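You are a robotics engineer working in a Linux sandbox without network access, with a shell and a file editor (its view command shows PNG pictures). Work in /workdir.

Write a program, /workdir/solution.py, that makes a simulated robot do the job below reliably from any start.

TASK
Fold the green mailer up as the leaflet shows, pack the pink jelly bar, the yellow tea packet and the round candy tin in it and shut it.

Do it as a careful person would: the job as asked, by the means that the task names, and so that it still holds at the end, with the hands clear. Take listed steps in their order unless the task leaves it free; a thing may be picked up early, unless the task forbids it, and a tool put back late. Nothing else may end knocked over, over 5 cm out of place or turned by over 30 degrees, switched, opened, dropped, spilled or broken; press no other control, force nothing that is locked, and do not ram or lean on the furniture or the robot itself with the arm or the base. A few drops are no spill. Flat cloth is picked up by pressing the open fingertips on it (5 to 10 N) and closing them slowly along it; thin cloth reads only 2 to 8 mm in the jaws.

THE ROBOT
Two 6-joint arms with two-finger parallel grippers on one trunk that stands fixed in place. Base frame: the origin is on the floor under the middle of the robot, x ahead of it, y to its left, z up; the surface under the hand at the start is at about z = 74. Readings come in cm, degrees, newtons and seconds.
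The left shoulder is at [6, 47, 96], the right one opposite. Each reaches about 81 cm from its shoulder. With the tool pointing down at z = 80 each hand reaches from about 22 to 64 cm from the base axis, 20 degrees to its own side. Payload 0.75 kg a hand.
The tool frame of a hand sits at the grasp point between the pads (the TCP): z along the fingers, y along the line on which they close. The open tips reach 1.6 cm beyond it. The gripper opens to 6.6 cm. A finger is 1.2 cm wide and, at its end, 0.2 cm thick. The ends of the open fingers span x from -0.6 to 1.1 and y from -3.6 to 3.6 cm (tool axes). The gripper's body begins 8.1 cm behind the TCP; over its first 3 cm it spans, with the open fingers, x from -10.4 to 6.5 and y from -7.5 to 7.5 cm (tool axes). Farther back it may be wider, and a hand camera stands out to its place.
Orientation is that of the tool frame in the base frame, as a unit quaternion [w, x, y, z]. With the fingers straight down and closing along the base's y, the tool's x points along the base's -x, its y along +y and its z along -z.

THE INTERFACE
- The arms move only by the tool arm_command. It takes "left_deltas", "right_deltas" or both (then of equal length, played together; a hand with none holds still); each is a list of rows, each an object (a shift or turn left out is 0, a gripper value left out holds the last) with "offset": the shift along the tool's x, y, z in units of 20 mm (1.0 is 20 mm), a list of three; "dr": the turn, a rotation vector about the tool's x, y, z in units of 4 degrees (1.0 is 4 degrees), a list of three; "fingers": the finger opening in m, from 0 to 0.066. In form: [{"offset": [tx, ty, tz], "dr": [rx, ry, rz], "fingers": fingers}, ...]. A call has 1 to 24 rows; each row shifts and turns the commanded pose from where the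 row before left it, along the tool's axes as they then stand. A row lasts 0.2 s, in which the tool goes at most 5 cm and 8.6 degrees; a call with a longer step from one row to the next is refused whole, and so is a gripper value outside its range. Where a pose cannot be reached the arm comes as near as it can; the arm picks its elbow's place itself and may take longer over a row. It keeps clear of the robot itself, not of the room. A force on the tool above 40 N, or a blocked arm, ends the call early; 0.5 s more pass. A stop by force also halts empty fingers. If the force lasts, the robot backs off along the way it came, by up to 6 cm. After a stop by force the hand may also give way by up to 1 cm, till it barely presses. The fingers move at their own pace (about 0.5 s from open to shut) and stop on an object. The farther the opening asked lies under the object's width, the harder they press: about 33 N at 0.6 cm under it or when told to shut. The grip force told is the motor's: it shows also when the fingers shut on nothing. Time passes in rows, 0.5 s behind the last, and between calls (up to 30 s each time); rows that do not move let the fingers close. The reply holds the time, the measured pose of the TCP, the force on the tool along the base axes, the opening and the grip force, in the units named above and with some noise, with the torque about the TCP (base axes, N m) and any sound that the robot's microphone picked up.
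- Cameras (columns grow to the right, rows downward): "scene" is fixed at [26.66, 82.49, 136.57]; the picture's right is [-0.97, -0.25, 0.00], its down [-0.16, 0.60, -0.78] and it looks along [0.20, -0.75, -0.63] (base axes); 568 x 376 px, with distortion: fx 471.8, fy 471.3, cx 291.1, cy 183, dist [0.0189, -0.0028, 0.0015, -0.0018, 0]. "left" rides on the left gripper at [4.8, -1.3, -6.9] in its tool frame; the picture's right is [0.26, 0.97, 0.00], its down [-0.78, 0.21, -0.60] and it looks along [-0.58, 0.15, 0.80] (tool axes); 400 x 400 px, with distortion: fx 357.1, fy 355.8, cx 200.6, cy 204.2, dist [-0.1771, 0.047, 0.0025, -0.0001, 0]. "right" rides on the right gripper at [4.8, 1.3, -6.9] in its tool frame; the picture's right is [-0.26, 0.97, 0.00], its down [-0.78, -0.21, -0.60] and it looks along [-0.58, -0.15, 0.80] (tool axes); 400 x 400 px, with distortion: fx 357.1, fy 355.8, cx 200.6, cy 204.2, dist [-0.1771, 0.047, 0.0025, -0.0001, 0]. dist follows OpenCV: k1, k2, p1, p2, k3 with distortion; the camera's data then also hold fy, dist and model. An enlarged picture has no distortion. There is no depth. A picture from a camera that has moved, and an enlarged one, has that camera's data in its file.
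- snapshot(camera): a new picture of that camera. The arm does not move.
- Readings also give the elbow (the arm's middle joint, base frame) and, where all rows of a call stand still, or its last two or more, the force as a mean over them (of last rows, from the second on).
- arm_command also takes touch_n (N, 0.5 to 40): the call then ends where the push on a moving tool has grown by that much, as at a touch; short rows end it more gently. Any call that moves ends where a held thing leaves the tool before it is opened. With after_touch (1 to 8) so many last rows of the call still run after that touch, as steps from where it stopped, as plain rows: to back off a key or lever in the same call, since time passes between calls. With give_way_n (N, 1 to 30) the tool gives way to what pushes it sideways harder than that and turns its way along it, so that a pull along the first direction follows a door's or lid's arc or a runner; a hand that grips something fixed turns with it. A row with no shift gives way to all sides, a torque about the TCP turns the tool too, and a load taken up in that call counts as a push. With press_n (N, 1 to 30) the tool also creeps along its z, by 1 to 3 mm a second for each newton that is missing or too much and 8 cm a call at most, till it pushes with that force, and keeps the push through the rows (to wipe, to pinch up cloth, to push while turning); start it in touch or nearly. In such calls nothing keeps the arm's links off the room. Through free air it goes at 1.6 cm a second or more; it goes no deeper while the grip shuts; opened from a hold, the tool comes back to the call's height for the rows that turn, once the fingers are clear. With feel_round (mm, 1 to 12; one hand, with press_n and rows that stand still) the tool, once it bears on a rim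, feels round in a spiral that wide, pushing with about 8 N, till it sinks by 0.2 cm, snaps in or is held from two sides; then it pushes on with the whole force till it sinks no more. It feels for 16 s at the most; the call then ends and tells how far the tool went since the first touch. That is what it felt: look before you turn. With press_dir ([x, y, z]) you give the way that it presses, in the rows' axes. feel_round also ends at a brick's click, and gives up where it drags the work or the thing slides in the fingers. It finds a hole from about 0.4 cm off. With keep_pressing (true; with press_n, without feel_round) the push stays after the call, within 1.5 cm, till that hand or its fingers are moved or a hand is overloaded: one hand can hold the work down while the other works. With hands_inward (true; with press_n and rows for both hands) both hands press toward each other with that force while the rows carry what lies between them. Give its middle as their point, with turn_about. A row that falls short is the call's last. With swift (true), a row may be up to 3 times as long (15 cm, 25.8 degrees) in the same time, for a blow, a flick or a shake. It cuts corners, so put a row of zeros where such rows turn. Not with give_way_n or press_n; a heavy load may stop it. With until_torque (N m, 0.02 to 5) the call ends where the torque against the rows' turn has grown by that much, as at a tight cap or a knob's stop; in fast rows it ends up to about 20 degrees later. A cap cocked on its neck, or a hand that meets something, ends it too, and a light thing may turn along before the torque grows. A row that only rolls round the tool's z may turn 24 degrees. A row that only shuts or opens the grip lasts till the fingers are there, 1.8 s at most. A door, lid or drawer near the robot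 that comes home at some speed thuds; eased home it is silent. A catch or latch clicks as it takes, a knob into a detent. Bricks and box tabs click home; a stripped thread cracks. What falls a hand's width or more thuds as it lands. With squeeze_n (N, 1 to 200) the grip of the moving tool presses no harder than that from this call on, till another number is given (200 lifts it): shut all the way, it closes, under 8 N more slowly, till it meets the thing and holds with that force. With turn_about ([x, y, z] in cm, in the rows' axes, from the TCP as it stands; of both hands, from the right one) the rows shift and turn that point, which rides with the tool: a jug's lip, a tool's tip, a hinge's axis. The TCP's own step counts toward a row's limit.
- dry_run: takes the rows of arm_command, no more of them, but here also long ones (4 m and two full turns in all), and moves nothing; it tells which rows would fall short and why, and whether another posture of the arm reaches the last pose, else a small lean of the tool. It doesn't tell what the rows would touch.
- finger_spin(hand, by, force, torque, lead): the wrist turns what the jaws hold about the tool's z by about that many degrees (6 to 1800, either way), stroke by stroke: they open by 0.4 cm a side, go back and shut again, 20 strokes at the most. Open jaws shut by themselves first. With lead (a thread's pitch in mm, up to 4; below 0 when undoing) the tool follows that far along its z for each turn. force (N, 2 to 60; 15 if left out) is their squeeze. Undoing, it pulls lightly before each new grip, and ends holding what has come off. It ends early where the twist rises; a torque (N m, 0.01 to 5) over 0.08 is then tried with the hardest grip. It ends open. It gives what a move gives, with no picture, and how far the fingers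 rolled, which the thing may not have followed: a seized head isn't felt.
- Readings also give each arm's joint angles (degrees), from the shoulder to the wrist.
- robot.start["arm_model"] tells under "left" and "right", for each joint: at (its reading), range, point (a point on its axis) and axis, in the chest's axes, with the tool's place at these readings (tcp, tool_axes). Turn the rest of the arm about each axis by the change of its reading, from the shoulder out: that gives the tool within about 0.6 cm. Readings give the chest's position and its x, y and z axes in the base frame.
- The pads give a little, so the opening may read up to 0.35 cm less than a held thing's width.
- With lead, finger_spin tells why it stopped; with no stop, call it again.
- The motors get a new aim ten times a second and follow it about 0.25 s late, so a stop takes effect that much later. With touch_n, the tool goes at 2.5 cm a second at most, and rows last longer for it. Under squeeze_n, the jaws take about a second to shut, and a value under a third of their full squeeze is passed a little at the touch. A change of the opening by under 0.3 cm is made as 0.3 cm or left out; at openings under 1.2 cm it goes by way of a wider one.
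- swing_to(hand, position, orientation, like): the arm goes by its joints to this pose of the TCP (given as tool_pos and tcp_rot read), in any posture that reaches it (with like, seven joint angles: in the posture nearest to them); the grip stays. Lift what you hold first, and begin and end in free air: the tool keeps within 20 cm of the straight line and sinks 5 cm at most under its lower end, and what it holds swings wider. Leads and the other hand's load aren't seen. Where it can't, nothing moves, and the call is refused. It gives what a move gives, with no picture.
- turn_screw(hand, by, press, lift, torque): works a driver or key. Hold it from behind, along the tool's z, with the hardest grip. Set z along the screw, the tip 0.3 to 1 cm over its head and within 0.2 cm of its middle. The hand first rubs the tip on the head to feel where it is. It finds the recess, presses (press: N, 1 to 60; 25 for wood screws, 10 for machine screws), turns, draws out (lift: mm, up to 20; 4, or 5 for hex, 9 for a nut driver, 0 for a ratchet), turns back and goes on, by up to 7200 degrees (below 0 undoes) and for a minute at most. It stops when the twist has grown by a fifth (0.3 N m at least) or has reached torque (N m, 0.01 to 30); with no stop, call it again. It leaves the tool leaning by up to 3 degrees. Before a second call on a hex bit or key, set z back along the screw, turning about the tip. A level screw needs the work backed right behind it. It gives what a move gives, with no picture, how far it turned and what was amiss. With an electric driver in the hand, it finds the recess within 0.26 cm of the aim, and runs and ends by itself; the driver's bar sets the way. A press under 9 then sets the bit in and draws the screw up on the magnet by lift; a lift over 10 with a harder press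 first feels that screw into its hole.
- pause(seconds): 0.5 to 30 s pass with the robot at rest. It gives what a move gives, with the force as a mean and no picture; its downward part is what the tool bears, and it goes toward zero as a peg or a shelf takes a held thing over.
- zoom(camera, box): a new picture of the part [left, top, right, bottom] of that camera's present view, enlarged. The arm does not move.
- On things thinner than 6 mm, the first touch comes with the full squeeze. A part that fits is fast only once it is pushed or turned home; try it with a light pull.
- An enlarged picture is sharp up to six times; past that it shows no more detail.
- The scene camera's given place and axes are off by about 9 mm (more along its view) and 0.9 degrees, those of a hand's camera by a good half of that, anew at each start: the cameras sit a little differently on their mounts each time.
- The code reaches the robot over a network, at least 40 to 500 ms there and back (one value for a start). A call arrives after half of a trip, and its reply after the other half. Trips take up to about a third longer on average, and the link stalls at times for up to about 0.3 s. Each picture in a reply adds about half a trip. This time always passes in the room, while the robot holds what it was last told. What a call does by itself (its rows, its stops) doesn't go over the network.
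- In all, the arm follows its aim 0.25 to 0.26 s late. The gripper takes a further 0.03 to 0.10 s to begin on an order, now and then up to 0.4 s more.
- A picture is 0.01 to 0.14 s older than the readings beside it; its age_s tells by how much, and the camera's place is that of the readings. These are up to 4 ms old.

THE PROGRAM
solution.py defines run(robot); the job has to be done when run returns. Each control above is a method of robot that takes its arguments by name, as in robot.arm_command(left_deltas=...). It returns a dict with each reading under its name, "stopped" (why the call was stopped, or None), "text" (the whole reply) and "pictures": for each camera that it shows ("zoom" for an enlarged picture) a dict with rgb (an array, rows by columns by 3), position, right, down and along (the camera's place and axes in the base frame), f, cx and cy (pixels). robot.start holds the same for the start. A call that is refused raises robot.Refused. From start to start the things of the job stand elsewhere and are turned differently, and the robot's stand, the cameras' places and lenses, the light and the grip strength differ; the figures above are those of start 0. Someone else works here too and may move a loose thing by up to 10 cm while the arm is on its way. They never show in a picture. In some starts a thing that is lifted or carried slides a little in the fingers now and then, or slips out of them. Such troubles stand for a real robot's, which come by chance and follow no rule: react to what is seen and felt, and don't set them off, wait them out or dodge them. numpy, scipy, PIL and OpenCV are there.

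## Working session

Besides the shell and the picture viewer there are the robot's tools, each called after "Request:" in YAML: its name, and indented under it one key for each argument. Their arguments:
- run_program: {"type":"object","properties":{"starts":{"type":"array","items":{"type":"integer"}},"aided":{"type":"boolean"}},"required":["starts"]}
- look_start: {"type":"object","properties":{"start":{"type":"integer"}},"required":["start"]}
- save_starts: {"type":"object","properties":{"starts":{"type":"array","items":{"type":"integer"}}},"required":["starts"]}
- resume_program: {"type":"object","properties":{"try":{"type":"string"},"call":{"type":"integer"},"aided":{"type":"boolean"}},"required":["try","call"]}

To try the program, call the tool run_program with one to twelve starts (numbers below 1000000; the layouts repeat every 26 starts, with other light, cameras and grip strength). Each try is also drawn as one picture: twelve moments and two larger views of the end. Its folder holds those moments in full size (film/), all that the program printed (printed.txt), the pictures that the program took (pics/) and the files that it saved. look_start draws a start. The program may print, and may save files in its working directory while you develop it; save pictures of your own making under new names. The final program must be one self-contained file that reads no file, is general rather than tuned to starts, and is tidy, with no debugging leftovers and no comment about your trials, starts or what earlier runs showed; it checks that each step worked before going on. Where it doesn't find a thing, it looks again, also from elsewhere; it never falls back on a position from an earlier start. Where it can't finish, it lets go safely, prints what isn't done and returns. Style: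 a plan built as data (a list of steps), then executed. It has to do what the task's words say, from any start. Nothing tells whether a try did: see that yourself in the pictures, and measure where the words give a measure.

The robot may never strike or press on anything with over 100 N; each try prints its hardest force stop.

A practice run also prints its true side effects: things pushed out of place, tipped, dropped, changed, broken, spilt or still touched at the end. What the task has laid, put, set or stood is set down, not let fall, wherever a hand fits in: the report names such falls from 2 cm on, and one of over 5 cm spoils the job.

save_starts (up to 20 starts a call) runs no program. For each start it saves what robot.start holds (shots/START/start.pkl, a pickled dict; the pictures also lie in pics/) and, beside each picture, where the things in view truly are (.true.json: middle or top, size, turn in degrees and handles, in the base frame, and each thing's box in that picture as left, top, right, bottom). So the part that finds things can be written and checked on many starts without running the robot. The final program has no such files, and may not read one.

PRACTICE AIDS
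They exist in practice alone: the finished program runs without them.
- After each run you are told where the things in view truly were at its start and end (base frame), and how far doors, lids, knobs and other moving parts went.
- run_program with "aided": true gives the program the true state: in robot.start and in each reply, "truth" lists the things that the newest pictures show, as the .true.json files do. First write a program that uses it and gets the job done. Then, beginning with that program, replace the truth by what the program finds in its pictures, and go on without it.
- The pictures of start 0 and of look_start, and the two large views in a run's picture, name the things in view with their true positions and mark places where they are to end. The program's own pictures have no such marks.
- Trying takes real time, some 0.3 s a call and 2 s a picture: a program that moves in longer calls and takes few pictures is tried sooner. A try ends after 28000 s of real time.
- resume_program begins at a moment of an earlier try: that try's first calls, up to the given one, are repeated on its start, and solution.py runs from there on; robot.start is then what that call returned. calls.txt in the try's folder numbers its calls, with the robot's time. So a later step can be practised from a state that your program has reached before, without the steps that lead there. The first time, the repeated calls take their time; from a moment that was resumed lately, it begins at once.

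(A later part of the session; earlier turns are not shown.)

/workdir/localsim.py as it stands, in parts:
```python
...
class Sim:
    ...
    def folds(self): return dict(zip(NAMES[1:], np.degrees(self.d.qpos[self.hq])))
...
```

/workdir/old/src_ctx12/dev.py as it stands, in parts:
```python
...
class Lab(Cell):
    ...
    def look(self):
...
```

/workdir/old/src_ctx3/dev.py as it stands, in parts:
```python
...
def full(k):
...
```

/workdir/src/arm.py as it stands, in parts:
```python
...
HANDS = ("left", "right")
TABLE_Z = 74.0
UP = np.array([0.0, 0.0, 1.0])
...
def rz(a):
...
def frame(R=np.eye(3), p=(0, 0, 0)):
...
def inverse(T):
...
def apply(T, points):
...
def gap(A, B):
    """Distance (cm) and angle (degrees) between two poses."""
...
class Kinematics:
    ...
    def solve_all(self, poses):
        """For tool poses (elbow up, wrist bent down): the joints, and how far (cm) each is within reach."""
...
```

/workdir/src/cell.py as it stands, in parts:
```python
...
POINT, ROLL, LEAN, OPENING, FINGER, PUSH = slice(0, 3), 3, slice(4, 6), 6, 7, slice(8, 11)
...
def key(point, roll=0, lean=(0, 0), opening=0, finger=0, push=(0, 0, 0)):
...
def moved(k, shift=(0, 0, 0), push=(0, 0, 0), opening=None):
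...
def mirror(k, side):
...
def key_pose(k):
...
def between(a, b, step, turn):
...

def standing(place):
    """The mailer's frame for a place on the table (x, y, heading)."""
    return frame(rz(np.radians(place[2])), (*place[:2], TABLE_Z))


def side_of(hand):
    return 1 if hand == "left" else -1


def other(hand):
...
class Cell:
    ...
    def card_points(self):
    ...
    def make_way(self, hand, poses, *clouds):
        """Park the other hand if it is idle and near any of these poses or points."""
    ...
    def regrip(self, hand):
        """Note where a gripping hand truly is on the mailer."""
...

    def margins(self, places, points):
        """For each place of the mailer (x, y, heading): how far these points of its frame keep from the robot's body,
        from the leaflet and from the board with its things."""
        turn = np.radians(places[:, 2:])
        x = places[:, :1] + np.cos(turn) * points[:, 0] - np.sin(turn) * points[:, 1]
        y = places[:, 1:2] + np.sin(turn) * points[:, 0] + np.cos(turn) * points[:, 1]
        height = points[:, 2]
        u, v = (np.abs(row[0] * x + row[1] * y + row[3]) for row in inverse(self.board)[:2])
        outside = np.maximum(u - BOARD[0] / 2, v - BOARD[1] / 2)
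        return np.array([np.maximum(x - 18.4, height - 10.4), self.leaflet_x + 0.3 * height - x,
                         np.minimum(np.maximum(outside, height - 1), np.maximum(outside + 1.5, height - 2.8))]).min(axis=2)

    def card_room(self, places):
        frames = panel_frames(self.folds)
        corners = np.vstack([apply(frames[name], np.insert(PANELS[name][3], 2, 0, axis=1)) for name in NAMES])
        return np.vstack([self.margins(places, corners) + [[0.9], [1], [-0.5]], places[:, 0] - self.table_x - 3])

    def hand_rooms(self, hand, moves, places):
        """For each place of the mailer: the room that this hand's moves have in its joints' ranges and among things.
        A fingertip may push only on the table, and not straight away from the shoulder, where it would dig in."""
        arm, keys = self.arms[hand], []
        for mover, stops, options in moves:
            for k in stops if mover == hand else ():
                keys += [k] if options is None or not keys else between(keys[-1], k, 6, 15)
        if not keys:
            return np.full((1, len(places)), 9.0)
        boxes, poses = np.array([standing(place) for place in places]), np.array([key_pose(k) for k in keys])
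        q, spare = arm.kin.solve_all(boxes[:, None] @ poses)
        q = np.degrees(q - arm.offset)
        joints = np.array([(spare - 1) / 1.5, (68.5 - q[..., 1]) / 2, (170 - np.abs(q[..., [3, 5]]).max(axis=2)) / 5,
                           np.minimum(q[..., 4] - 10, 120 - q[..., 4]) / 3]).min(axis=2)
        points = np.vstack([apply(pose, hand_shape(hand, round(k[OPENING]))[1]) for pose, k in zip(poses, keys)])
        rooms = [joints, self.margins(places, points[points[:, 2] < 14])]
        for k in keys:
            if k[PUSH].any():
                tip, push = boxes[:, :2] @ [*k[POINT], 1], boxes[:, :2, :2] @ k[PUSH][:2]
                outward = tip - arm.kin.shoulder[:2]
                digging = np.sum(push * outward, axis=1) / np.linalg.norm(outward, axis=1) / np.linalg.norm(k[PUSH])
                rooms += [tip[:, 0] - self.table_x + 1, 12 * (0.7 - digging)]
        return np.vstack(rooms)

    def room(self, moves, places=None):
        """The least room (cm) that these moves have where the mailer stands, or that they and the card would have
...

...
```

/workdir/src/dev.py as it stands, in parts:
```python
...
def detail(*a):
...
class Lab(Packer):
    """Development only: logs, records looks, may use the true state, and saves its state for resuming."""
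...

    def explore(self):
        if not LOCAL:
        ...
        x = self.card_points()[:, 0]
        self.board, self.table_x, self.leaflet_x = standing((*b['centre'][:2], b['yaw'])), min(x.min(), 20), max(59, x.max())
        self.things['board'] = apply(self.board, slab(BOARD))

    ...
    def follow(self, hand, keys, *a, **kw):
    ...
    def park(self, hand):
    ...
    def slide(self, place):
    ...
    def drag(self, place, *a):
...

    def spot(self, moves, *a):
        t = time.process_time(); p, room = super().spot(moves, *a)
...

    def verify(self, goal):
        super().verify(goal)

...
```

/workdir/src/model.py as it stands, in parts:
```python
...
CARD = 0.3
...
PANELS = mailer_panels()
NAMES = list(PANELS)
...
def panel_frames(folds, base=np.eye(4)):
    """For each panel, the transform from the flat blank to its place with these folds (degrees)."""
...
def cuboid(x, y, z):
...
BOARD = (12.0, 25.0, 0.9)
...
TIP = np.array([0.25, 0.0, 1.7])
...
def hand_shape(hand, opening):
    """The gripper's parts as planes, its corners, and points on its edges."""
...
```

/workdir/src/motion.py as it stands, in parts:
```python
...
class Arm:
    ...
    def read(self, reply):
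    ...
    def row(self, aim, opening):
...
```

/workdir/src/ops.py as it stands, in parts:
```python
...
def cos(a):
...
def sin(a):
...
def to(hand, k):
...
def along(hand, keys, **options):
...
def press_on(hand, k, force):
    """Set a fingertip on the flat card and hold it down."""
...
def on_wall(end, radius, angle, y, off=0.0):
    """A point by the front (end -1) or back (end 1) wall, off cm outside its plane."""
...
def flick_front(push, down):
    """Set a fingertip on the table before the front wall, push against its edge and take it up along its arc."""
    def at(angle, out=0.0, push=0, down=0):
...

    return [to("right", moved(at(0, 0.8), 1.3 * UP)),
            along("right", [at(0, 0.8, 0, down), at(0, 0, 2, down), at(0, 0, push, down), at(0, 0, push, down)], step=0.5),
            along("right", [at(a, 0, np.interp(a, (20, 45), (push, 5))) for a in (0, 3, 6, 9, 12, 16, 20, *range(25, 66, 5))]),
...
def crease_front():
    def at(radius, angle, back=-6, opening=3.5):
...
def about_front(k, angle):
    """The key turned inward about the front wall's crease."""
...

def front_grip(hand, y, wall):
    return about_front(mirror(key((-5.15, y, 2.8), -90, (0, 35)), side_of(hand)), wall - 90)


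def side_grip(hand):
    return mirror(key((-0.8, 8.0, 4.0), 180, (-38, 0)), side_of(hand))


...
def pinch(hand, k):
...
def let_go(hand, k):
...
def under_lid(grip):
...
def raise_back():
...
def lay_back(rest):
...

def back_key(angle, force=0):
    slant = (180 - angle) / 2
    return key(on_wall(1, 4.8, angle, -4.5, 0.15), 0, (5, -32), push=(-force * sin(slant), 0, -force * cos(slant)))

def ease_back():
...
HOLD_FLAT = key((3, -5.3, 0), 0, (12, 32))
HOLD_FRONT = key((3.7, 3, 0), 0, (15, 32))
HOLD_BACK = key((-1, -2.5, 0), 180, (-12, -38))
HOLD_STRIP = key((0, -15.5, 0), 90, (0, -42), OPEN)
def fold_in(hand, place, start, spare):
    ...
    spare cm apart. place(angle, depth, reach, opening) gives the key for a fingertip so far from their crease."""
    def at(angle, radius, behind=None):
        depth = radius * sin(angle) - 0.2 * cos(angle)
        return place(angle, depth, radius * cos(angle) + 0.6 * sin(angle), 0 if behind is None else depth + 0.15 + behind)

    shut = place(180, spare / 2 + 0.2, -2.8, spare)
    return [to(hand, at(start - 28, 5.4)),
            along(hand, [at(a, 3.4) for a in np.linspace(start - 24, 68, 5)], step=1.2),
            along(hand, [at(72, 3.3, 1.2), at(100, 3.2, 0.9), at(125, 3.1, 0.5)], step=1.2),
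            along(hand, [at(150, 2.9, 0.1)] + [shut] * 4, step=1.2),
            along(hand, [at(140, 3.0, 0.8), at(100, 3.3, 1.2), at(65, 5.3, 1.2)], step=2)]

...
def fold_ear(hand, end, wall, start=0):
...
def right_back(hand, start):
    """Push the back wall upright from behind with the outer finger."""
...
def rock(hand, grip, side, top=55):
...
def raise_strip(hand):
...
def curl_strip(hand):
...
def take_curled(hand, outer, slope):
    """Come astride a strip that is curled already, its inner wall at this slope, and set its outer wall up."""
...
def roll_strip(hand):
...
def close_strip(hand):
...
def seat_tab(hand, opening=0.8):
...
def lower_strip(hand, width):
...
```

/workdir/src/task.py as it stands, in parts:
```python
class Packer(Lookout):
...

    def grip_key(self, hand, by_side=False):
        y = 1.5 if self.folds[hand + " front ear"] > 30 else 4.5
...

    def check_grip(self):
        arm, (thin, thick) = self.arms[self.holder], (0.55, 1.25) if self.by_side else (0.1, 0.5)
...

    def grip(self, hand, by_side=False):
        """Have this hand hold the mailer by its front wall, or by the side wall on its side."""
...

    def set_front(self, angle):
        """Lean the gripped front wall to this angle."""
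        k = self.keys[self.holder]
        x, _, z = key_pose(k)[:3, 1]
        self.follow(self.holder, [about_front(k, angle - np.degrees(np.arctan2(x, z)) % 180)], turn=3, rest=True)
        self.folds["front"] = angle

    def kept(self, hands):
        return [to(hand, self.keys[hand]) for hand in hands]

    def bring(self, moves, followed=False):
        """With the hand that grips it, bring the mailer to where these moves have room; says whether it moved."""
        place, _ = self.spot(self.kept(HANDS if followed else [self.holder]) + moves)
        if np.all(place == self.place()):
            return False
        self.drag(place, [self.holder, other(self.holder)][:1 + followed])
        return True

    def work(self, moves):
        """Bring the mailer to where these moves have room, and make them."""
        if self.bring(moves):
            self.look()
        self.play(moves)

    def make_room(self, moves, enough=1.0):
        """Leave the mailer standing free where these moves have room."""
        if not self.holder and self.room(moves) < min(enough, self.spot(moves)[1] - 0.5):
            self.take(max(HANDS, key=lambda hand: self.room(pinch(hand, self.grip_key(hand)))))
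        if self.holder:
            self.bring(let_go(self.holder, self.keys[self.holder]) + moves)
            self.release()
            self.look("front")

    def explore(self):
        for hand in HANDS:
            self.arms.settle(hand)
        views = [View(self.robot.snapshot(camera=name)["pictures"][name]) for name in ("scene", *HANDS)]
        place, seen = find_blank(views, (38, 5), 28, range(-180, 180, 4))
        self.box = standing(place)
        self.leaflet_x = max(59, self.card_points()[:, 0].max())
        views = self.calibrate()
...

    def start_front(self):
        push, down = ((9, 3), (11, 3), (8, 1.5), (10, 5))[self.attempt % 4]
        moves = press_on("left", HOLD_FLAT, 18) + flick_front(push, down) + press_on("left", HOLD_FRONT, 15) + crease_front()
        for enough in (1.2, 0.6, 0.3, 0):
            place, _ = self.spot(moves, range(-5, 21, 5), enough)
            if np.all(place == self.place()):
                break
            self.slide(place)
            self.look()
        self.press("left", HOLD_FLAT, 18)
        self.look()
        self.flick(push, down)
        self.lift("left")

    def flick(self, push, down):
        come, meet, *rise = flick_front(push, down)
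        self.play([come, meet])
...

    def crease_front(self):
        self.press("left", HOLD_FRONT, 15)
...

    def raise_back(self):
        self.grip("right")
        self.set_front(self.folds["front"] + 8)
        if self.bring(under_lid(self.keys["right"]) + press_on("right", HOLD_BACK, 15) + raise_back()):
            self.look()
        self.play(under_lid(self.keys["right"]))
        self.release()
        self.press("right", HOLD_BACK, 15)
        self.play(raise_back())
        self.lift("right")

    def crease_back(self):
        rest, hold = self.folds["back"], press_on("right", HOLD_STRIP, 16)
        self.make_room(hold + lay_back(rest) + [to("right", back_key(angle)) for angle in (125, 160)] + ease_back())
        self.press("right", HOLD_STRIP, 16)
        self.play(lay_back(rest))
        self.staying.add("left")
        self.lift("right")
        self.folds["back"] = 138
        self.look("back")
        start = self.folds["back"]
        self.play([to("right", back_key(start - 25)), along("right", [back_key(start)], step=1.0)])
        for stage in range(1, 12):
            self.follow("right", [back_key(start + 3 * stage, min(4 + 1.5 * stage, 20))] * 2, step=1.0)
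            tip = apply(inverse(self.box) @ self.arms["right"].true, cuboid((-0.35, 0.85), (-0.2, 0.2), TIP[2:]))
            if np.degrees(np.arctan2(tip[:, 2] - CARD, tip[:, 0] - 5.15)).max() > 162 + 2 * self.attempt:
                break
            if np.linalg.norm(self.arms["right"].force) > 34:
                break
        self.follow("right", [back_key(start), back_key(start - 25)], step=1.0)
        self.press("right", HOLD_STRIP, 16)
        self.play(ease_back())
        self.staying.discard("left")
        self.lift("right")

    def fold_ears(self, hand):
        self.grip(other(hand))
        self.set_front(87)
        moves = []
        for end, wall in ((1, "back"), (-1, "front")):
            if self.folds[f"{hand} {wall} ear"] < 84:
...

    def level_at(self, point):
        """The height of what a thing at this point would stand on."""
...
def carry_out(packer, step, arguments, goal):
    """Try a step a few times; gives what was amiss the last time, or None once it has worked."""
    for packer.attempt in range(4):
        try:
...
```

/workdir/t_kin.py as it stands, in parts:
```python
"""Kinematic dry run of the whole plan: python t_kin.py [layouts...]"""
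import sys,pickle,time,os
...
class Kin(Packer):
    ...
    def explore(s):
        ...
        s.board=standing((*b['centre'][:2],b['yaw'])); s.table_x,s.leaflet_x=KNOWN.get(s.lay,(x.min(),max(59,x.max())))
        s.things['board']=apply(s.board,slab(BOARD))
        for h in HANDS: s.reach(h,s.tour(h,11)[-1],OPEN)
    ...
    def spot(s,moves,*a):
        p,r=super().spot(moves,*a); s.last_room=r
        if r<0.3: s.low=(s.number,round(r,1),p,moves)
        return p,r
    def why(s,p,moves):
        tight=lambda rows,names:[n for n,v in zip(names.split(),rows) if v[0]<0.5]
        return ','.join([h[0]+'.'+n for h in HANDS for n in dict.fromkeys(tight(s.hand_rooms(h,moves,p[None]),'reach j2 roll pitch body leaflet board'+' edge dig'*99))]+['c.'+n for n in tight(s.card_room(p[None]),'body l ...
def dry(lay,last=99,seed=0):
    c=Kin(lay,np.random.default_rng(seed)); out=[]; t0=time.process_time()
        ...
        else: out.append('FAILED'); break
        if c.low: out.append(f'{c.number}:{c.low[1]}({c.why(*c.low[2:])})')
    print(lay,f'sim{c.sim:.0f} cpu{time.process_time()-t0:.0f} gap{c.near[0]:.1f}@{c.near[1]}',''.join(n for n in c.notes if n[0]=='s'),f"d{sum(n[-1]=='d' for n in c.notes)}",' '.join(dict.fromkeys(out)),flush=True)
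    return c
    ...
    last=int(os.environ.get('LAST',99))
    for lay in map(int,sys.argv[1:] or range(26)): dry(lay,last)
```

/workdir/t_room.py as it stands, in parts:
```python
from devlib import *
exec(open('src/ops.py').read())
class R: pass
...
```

```bash
cd /workdir; cp -r src old/src_ctx13; python - <<'P'
p='src/cell.py'; s=open(p).read()
a=s.index('    def margins(self'); b=s.index('    def room(self')
s=s[:a]+'''    def margins(self, places, points):
        """For each place of the mailer (x, y, heading): how far these points of its frame keep from the robot's body,
        from the leaflet and from the board with its things."""
        def spread(places, points):
            turn = np.radians(places[:, 2:])
            return (places[:, :1] + np.cos(turn) * points[:, 0] - np.sin(turn) * points[:, 1],
                    places[:, 1:2] + np.sin(turn) * points[:, 0] + np.cos(turn) * points[:, 1], points[:, 2])

        columns, index = np.unique(places * [1, 0, 1], axis=0, return_inverse=True)
        x, _, height = spread(columns, points)
        body, leaflet = np.maximum(x - 18.4, height - 10.4).min(axis=1), (self.leaflet_x + 0.3 * height - x).min(axis=1)
        low = points[height < max(5, height.min() + 0.1)]
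        x, y, height = spread(places, low[np.unique(np.round(low / 0.6), axis=0, return_index=True)[1]])
        u, v = (np.abs(row[0] * x + row[1] * y + row[3]) for row in inverse(self.board)[:2])
        outside = np.maximum(u - BOARD[0] / 2, v - BOARD[1] / 2)
        board = np.minimum(np.maximum(outside, height - 1), np.maximum(outside + 1.5, height - 2.8)).min(axis=1)
        return np.array([body[index.ravel()], leaflet[index.ravel()], board])

    def card_room(self, places):
        frames = panel_frames(self.folds)
        corners = np.vstack([apply(frames[name], np.insert(PANELS[name][3], 2, 0, axis=1)) for name in NAMES])
        return np.vstack([self.margins(places, corners) + [[0.9], [1], [-0.5]], places[:, 0] - self.table_x - 3])

    def joint_rooms(self, hand, paths):
        """For each path of tool poses: the room that it has in the arm's reach and in its joints' ranges."""
        arm = self.arms[hand]
        q, spare = arm.kin.solve_all(paths)
        q = np.degrees(q - arm.offset)
        rolls = q[..., [3, 5]]
        flips = (np.abs(np.diff(rolls, axis=1, prepend=rolls[:, :1])) > 150).any(axis=2)
        return np.array([(spare - 1) / 1.5, (68.5 - q[..., 1]) / 2, np.minimum(q[..., 4] - 10, 120 - q[..., 4]) / 3,
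                         (170 - np.abs(rolls).max(axis=2)) * np.sin(np.radians(q[..., 4])) / 2 * ~flips - flips]).min(axis=2)

    def hand_rooms(self, hand, moves, places):
        """For each place of the mailer: the room that this hand's moves have in its joints' ranges and among things.
        A fingertip may push only on the table, and not straight away from the shoulder, where it would dig in."""
        arm, runs = self.arms[hand], []
        for mover, stops, options in moves:
            for k in stops if mover == hand else ():
                runs += [[k]] if options is None or not runs else [runs.pop() + between(last, k, 6, 15)]
                last = k
        if not runs:
            return np.full((1, len(places)), 9.0)
        boxes, keys = standing_all(places), sum(runs, [])
        joints = np.min([self.joint_rooms(hand, boxes[:, None] @ list(map(key_pose, run))) for run in runs], axis=0)
        poses, shapes = np.array(list(map(key_pose, keys))), [hand_shape(hand, round(k[OPENING])) for k in keys]
        q, _ = arm.kin.solve_all(boxes[joints.min(axis=0).argmax()] @ poses)
        aims = [pose @ inverse(arm.kin.pose(true)) @ arm.kin.pose(true - arm.offset) for pose, true in zip(poses, q)]
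        aimed_at = np.vstack([apply(aim, shape[2]) for aim, shape in zip(aims, shapes)])
        rooms = [joints, self.margins(places, aimed_at[aimed_at[:, 2] < 14] + 0 * UP)[:1],
                 self.margins(places, np.vstack([apply(pose, shape[1]) for pose, shape in zip(poses, shapes)]))[1:]]
        for k in keys:
            if k[PUSH].any():
                tip, push = boxes[:, :2] @ [*k[POINT], 1], boxes[:, :2, :2] @ k[PUSH][:2]
                outward = tip - arm.kin.shoulder[:2]
                digging = np.sum(push * outward, axis=1) / np.linalg.norm(outward, axis=1) / np.linalg.norm(k[PUSH])
                rooms += [tip[:, 0] - self.table_x + 1, 12 * (0.7 - digging)]
        return np.vstack(rooms)

    def way_room(self, places, grips):
        """The room on the way to each of these places for the card and for hands with these keys."""
        ways = np.linspace(self.place(), places, 7, axis=1)
        rooms = [self.card_room(ways[:, 1:-1].reshape(-1, 3))[2:].min(axis=0).reshape(len(places), -1).min(axis=1) + 1.5]
        for hand, k in grips.items():
            rooms += list(self.joint_rooms(hand, standing_all(ways) @ key_pose(k)) + 0.7)
        return np.min(rooms, axis=0)

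'''+s[b:]
# split margins so that the body test is cheap
s=s[:s.index('    def margins(self')]+'''    def body_margin(self, places, points):
        """For each place of the mailer (x, y, heading): how far these points of its frame keep from the robot's body."""
        columns, index = np.unique(places * [1, 0, 1], axis=0, return_inverse=True)
        x = standing_all(columns)[:, 0] @ np.insert(points, 3, 1, axis=1).T
        return np.maximum(x - 18.4, points[:, 2] - 10.4).min(axis=1)[index.ravel()]

    def margins(self, places, points):
        """Likewise: how far they keep from the leaflet, and from the board with its things."""
        points = np.insert(points[points[:, 2] < points[:, 2].min() + 14], 3, 1, axis=1).T
        boxes, height = standing_all(places), points[2]
        u, v = (np.abs(row @ boxes @ points) for row in inverse(self.board)[:2])
        outside = np.maximum(u - BOARD[0] / 2, v - BOARD[1] / 2)
        return np.array([self.leaflet_x + 0.3 * height - boxes[:, 0] @ points,
                         np.minimum(np.maximum(outside, height - 1), np.maximum(outside + 1.5, height - 2.8))]).min(axis=2)

'''+s[s.index('    def card_room(self'):]
s=s.replace("return np.vstack([self.margins(places, corners) + [[0.9], [1], [-0.5]], places[:, 0] - self.table_x - 3])","return np.vstack([self.body_margin(places, corners) + 0.9, self.margins(places, corners) + [[1], [-0.5]],\n                          places[:, 0] - self.table_x - 3])")
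s=s.replace('''        aimed_at = np.vstack([apply(aim, shape[2]) for aim, shape in zip(aims, shapes)])
        rooms = [joints, self.margins(places, aimed_at[aimed_at[:, 2] < 14] + 0 * UP)[:1],
                 self.margins(places, np.vstack([apply(pose, shape[1]) for pose, shape in zip(poses, shapes)]))[1:]]
''','''        rooms = [joints, self.body_margin(places, np.vstack([apply(aim, shape[2]) for aim, shape in zip(aims, shapes)])),
                 self.margins(places, np.vstack([apply(pose, shape[1]) for pose, shape in zip(poses, shapes)]))]
''')
s=s.replace('''def side_of(hand):''','''def standing_all(places):
    x, y, heading = np.moveaxis(places, -1, 0)
    c, s, o = np.cos(np.radians(heading)), np.sin(np.radians(heading)), 0 * x
    return np.stack([c, -s, o, x, s, c, o, y, o, o, o + 1, o + TABLE_Z, o, o, o, o + 1], axis=-1).reshape(*x.shape, 4, 4)


def side_of(hand):''')
s=s.replace('''def standing(place):
    """The mailer's frame for a place on the table (x, y, heading)."""
    return frame(rz(np.radians(place[2])), (*place[:2], TABLE_Z))


def standing_all(places):
''','''def standing(places):
    """The mailer's frame for a place on the table (x, y, heading), or for each of several."""
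''').replace('np.moveaxis(places, -1, 0)','np.moveaxis(np.asarray(places, float), -1, 0)').replace('standing_all','standing')
a=s.index('    def spot(self')
s=s[:a]+'''    def spot(self, moves, grips=None, headings=range(-50, 61, 10), enough=1.5):
        """The mailer's present place if these moves have enough room there, else a better one near it that hands with
        these keys can draw it to; and the room."""
        here = self.place()
        allowed = min(headings) - 4 < here[2] < max(headings) + 4
        if allowed and self.room(moves) >= enough:
            return here, self.room(moves)
        places = np.array(list(product(np.arange(26, 53, 2.0), np.arange(-6, 31, 3.0), headings)))
        rough = np.minimum(self.room([(hand, keys[-1:], None) for hand, keys, _ in moves], places), self.way_room(places, grips))
        places = places[rough > min(rough.max(), 2) - 3]
        for _ in range(2):
            places = np.vstack([here, places]) if allowed else places
            effort = np.linalg.norm((places - here) / [1, 1, 4], axis=1)
            rooms = np.minimum(self.room(moves, places), np.where(effort > 0, self.way_room(places, grips), 9))
            order = np.argsort(0.04 * effort + 0.4 * (effort > 0) - np.minimum(rooms, 2.2))
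            best = places[order[0]], rooms[order[0]]
            places = (places[order[:4], None] + list(product((-1, 0, 1), (-1.5, 0, 1.5), (-4, 0, 4)))).reshape(-1, 3)
        return best
'''
s=s.replace("for hand, k in grips.items():","for hand, k in (grips or {}).items():")
open(p,'w').write(s)

p='src/ops.py'; s=open(p).read()
s=s.replace('''def front_grip(hand, y, wall):
    return about_front(mirror(key((-5.15, y, 2.8), -90, (0, 35)), side_of(hand)), wall - 90)


def side_grip(hand):
    return mirror(key((-0.8, 8.0, 4.0), 180, (-38, 0)), side_of(hand))
''','''def front_grip(hand, y, wall, lean=35, roll=-90):
    return about_front(mirror(key((-5.15, y, 2.8), roll, (0, lean)), side_of(hand)), wall - 90)


def side_grip(hand):
    return mirror(key((-0.8, 8.0, 4.0), 180, (-38, 0)), side_of(hand))
''')
s=s.replace('''def back_key(angle, force=0):
    slant = (180 - angle) / 2
    return key(on_wall(1, 4.8, angle, -4.5, 0.15), 0, (5, -32),''','''def back_key(angle, lean, force=0):
    slant = (180 - angle) / 2
    return key(on_wall(1, 4.8, angle, -4.5, 0.15), 0, (5, -lean),''')
s=s.replace('''    def at(angle, radius, behind=None):
        depth = radius * sin(angle) - 0.2 * cos(angle)
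        return place(angle, depth, radius * cos(angle) + 0.6 * sin(angle), 0 if behind is None else depth + 0.15 + behind)
''','''    def at(angle, radius, behind=1.3):
        depth = radius * sin(angle) - 0.2 * cos(angle)
        return place(angle, depth, radius * cos(angle) + 0.6 * sin(angle), max(depth + 0.15 + behind, 0))
''')
s=s.replace('''            along(hand, [at(a, 3.4) for a in np.linspace(start - 24, 68, 5)], step=1.2),
            along(hand, [at(72, 3.3, 1.2), at(100, 3.2, 0.9), at(125, 3.1, 0.5)], step=1.2),
''','''            along(hand, [at(a, 3.25) for a in np.linspace(start - 24, 72, 8)], step=1.0),
            along(hand, [at(100, 3.1, 1.0), at(125, 3.0, 0.5)], step=1.0),
''')
s=s.replace("at(100, 3.3, 1.2), at(65, 5.3, 1.2)]","at(100, 3.3), at(65, 5.3, 1.2)]")
s=s.replace('''            along("right", [at(0, 0.8, 0, down), at(0, 0, 2, down), at(0, 0, push, down), at(0, 0, push, down)], step=0.5),''','''            along("right", [at(0, 0.8, 0, down), at(0, 0, 2, down), at(0, 0, push / 2, down), at(0, 0, push, down / 2)], step=0.5),''')
open(p,'w').write(s)

p='src/task.py'; s=open(p).read()
a=s.index('    def grip_key(self'); b=s.index('    def check_grip')
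s=s[:a]+'''    def grip_key(self, hand, by_side=False, *style):
        y = 1.5 if self.folds[hand + " front ear"] > 30 else 4.5
        return side_grip(hand) if by_side else front_grip(hand, y, self.folds["front"], *style)

    def take(self, hand, k, by_side=False):
        self.play(pinch(hand, k))
        self.holder, self.by_side, self.front_rest = hand, by_side, self.folds["front"]
        self.staying.add(hand)
        self.check_grip()
        self.look()
        self.regrip(hand)

'''+s[b:]
a=s.index('    def grip(self, hand'); b=s.index('    def explore(self')
s=s[:a]+'''    def set_front(self, angle):
        """Lean the gripped front wall to this angle."""
        k = self.keys[self.holder]
        x, _, z = key_pose(k)[:3, 1]
        self.follow(self.holder, [about_front(k, angle - np.degrees(np.arctan2(x, z)) % 180)], turn=3, rest=True)
        self.folds["front"] = angle

    def best_place(self, moves, hands):
        """Where these hands, keeping their places on the mailer, should draw it for these moves; and the room there."""
        grips = {hand: self.keys[hand] for hand in hands}
        return self.spot([to(hand, k) for hand, k in grips.items()] + moves, grips)

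    def bring(self, moves, followed=False):
        """With the hand that grips it, bring the mailer to where these moves have room; says whether it moved."""
        hands = [self.holder, other(self.holder)][:1 + followed]
        place, _ = self.best_place(moves, hands)
        if np.all(place == self.place()):
            return False
        self.drag(place, hands)
        return True

    def make_room(self, moves):
        """Leave the mailer standing free where these moves have room."""
        enough = min(1.0, self.spot(moves)[1] - 0.3)
        for _ in range(3):
            if self.holder:
                self.bring(let_go(self.holder, self.keys[self.holder]) + moves)
                self.release()
                self.look("front")
            if self.room(moves) >= enough:
                break
            place, room = self.spot(moves)
            options = [(hand, self.grip_key(hand, False, lean, roll)) for lean in (35, 15, 0, 50) for roll in (-90, 90) for hand in HANDS]
            rooms = [min(self.room(pinch(hand, k)) + 0.3, self.way_room(place[None], {hand: k})[0],
                         self.room(pinch(hand, k), place[None])[0] + 0.5, 2) - n / 30 for n, (hand, k) in enumerate(options)]
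            if max(rooms) < -0.3:
                rooms = [self.room(pinch(hand, k)) for hand, k in options]
            self.take(*options[np.argmax(rooms)])
            enough -= 0.3
        self.release()

    def hold(self, hand, work, wall=None, by_side=False):
        """Have this hand hold the mailer, by the side wall or with the front wall at this angle, at a place where
        the moves that work(grip) gives have room."""
        def planned(k, wall_now):
            final = k if wall is None else about_front(k, wall - wall_now)
            return [along(hand, [final])] + work(final)

        k, held = self.grip_key(hand, by_side), self.keys[hand]
        anew = pinch(hand, k) + planned(k, self.folds["front"])
        if (self.holder, self.by_side) != (hand, by_side) or gap(key_pose(k), key_pose(held))[1] > 12 or (
                self.best_place(planned(held, self.folds["front"]), [hand])[1] < min(0.4, self.spot(anew)[1] - 0.5)):
            self.make_room(anew if self.spot(anew)[1] > 0.6 else pinch(hand, k))
            self.take(hand, self.grip_key(hand, by_side), by_side)
        self.check_grip()
        self.regrip(hand)
        if wall is not None:
            self.set_front(wall)
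        if self.bring(work(self.keys[hand])):
            self.look()

    def work(self, holder, moves, wall=None, by_side=False):
        """Hold the mailer and make these moves, which are worked out anew from the last look."""
        self.hold(holder, moves, wall, by_side)
        self.play(moves(self.keys[holder]))

'''+s[b:]
a=s.index('    def start_front(self):'); b=s.index('    def crease_front(self):')
s=s[:a]+'''    def start_front(self):
        push, down = ((10, 2), (8, 1.5), (12, 2), (9, 4))[self.attempt % 4]
        moves = press_on("left", HOLD_FLAT, 18) + flick_front(push, down) + press_on("left", HOLD_FRONT, 15) + crease_front()
        for enough in (1.2, 0.6, 0.3, 0):
            place, _ = self.spot(moves, None, range(-5, 21, 5), enough)
            if np.all(place == self.place()):
                break
            self.slide(place)
            self.look()
        self.press("left", HOLD_FLAT, 18)
        self.follow("left", [moved(self.keys["left"], push=(-4, 0, -18))])
        self.look()
        self.play(flick_front(push, down))
        self.lift("left")

'''+s[b:]
a=s.index('    def raise_back(self):'); b=s.index('    def level_at(self')
s=s[:a]+'''    def raise_back(self):
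        self.hold("right", lambda grip: under_lid(grip) + press_on("right", HOLD_BACK, 15) + raise_back(), self.folds["front"] + 8)
        self.play(under_lid(self.keys["right"]))
        self.release()
        self.press("right", HOLD_BACK, 15)
        self.play(raise_back())
        self.lift("right")

    def crease_back(self):
        def pressing(lean):
            return [to("right", back_key(112, lean)), along("right", [back_key(160, lean)])]

        rest, hold = self.folds["back"], press_on("right", HOLD_STRIP, 16)
        self.make_room(hold + lay_back(rest) + pressing(40) + ease_back())
        self.press("right", HOLD_STRIP, 16)
        self.play(lay_back(self.folds["back"]))
        self.staying.add("left")
        self.lift("right")
        self.folds["back"] = 138
        self.look("back")
        start = self.folds["back"]
        lean = max((32, 40, 48, 24, 56), key=lambda lean: min(self.room(pressing(lean)), 1))
        self.play([to("right", back_key(start - 25, lean)), along("right", [back_key(start, lean)], step=1.0)])
        for stage in range(1, 12):
            self.follow("right", [back_key(start + 3 * stage, lean, min(4 + 1.5 * stage, 20))] * 2, step=1.0)
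            tip = apply(inverse(self.box) @ self.arms["right"].true, cuboid((-0.35, 0.85), (-0.2, 0.2), TIP[2:]))
            pressed = np.degrees(np.arctan2(tip[:, 2] - CARD, tip[:, 0] - 5.15)).max()
            if pressed > 161 + 2 * self.attempt or np.linalg.norm(self.arms["right"].force) > 34:
                break
        self.follow("right", [back_key(start, lean), back_key(start - 25, lean)], step=1.0)
        self.press("right", HOLD_STRIP, 16)
        self.play(ease_back())
        self.staying.discard("left")
        self.lift("right")
        self.folds.update({"left back ear": -25, "right back ear": -25})

    def fold_ears(self, hand):
        def moves(_):
            ears = [(end, self.folds[wall], self.folds[f"{hand} {wall} ear"]) for end, wall in ((1, "back"), (-1, "front"))]
            return sum((fold_ear(hand, end, 87 if end < 0 else wall, ear) for end, wall, ear in ears if ear < 84), [])

        self.work(other(hand), moves, 87)

    def start_side(self, side):
        """Roll the mailer onto this side's strip, which starts the outer wall's fold."""
        def moves(grip):
            return rock(hand, grip, side_of(side), 62 + 3 * self.attempt)

        hand = other(side)
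        self.hold(hand, moves, self.front_rest + 4 * (self.folds[hand + " inner"] < 60) if self.holder else None)
        self.make_way(hand, [], self.card_points()[::9] + 14 * UP)
        self.play(moves(self.keys[hand]))

    def roll_side(self, hand):
        outer, slope = np.cumsum([self.folds[f"{hand} {part}"] for part in ("outer", "top", "inner")])[[0, 2]]
        first, then = (raise_strip(hand), curl_strip(hand)) if slope < 125 else (take_curled(hand, outer, slope), [])
        if self.folds["back"] < 87:
            first = right_back(hand, self.folds["back"]) + first
        rest = then + roll_strip(hand) + close_strip(hand) + seat_tab(hand) + leave_strip(hand)
        whole = self.spot([to(other(hand), front_grip(other(hand), 1.5, 88))] + first + rest)[1] > 0.4
        self.work(other(hand), lambda _: first + rest * int(whole), 88.5) if False else self.hold(other(hand), lambda _: first + rest * int(whole), 88.5)
        self.play(first)
        if not whole:
            self.bring(rest, followed=True)
        self.arms.text = ""
        self.play(then + roll_strip(hand))
        for opening in (0.8, 0.7, 0.85, 0.8):
            self.play(close_strip(hand))
            if self.arms[hand].width < 1.2:
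                self.play(seat_tab(hand, opening))
            if "click" in self.arms.text:
                break
            self.play(lower_strip(hand, self.arms[hand].width + 0.3))
        self.play(leave_strip(hand))

    def open_lid(self):
        self.work("left", lambda _: open_lid("right", self.folds["lid"]))

    def fold_flap(self):
        self.work("left", lambda _: fold_flap("right", self.folds["lid"]), by_side=True)

    def bend_wing(self, hand):
        def moves(_):
            return bend_wing(hand, self.folds["lid"], self.folds[hand + " wing"])

        self.hold(other(hand), lambda grip: moves(grip) + fold_wing(hand, self.folds["lid"]), by_side=True)
        self.play(moves(None))

    def fold_wing(self, hand):
        self.work(other(hand), lambda _: fold_wing(hand, self.folds["lid"], self.folds[hand + " wing"]), by_side=True)

    def shut_lid(self):
        def tip():
            return tip_lid("left", self.folds["lid"], self.folds["flap"])

        rest = shut_lid("left") + press_lid("left")
        self.hold("right", lambda grip: let_go("right", grip) + tip() + rest, by_side=True)
        self.play(tip())
        self.release()
        self.folds.update(lid=25, flap=124)
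        self.park("right")
        self.play(rest)

'''+s[b:]
s=s.replace("self.work(other(hand), lambda _: first + rest * int(whole), 88.5) if False else ","")
s=s.replace("for packer.attempt in range(4):","for packer.attempt in range(6):")
open(p,'w').write(s)
p='src/dev.py'; s=open(p).read()
a=s.index('    def spot(self'); b=s.index('    def verify(self')
s=s[:a]+'''    def why(self, p, moves, limit):
        tight = lambda rows, names: [f'{n}{v[0]:.1f}' for n, v in zip(names.split(), rows) if v[0] < limit]
        return ','.join([h[0] + '.' + n for h in HANDS for n in dict.fromkeys(tight(self.hand_rooms(h, moves, p[None]), 'reach j2 pitch roll body leaflet board' + ' edge dig' * 99))] + ['c.' + n for n in tight(self.card_room(p[None]), 'body leaflet board edge')])

    def spot(self, moves, *a):
        p, room = super().spot(moves, *a)
        if room < 1: detail('spot', p, f'{room:.1f}', self.why(p, moves, 1))
        return p, room

'''+s[b:]
open(p,'w').write(s)
p='t_kin.py'; s=open(p).read()
a=s.index('    def why(s'); b=s.index('def dry(')
s=s[:a]+'    why=Lab.why\n'+s[b:]
s=s.replace("c.why(*c.low[2:])","c.why(*c.low[2:],.4)")
s=s.replace("        if r<0.3: s.low=(s.number,round(r,1),p,moves)\n","")
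s=s.replace('''    why=Lab.why
''','''    why=Lab.why
    def play(s,moves):
        r=s.room(moves) if moves else 9
        if r<-0.1 and (s.low is None or r<s.low[1]): s.low=(s.number,round(r,1),s.why(s.place(),moves,0))
        super().play(moves)
    def take(s,h,k,*a):
        super().take(h,k,*a); s.notes.append('t'); s.box=standing(s.place()+s.rng.normal(0,1,3)*[.2,.2,.7])
''').replace("c.why(*c.low[2:],.4)","c.low[2]")
s=s.replace("        s.things['board']=","        for h in HANDS: s.arms[h].offset=np.radians(s.rng.normal(0,1,6)*[.7,.2,.3,2.5,.7,2.5])\n        s.things['board']=")
s=s.replace('''f"d{sum(n[-1]=='d' for n in c.notes)}"''','''f"d{sum(n[-1]=='d' for n in c.notes)} t{c.notes.count('t')}"''')
s=s.replace("dry(lay,last)","dry(lay%26,last,lay)")
open(p,'w').write(s)
P
(timeout 500 python t_kin.py 6 17 3 > v/k1.txt 2>&1 &) ; timeout 500 python t_kin.py 4 12 23 > v/k2.txt 2>&1; sleep 5; cat v/k1.txt v/k2.txt | cut -c1-420
```

```text
6 sim884 cpu30 gap-1.3@15 s2s2 d10 t7 
17 sim922 cpu35 gap0.2@11 s2 d13 t10 !13:left hand finds no free way@[make_room, take] 14:-0.2(r.reach-0.2) !15:left hand finds no free way@[work, hold]
3 sim890 cpu33 gap0.4@11 s2 d9 t8 !10:left keep-out@[hold, make_room] !15:left hand finds no free way@[work, hold]
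4 sim844 cpu29 gap-1.3@15  d9 t9 
12 sim940 cpu37 gap0.6@8 s2 d15 t13 4:-1.1(l.roll-1.1,l.leaflet-0.8,c.board-0.2)
23 sim908 cpu36 gap0.4@11 s2 d13 t9 4:-0.8(l.roll-0.8,l.leaflet-0.5,c.board-0.7) !15:left hand finds no free way@[work, hold]
```

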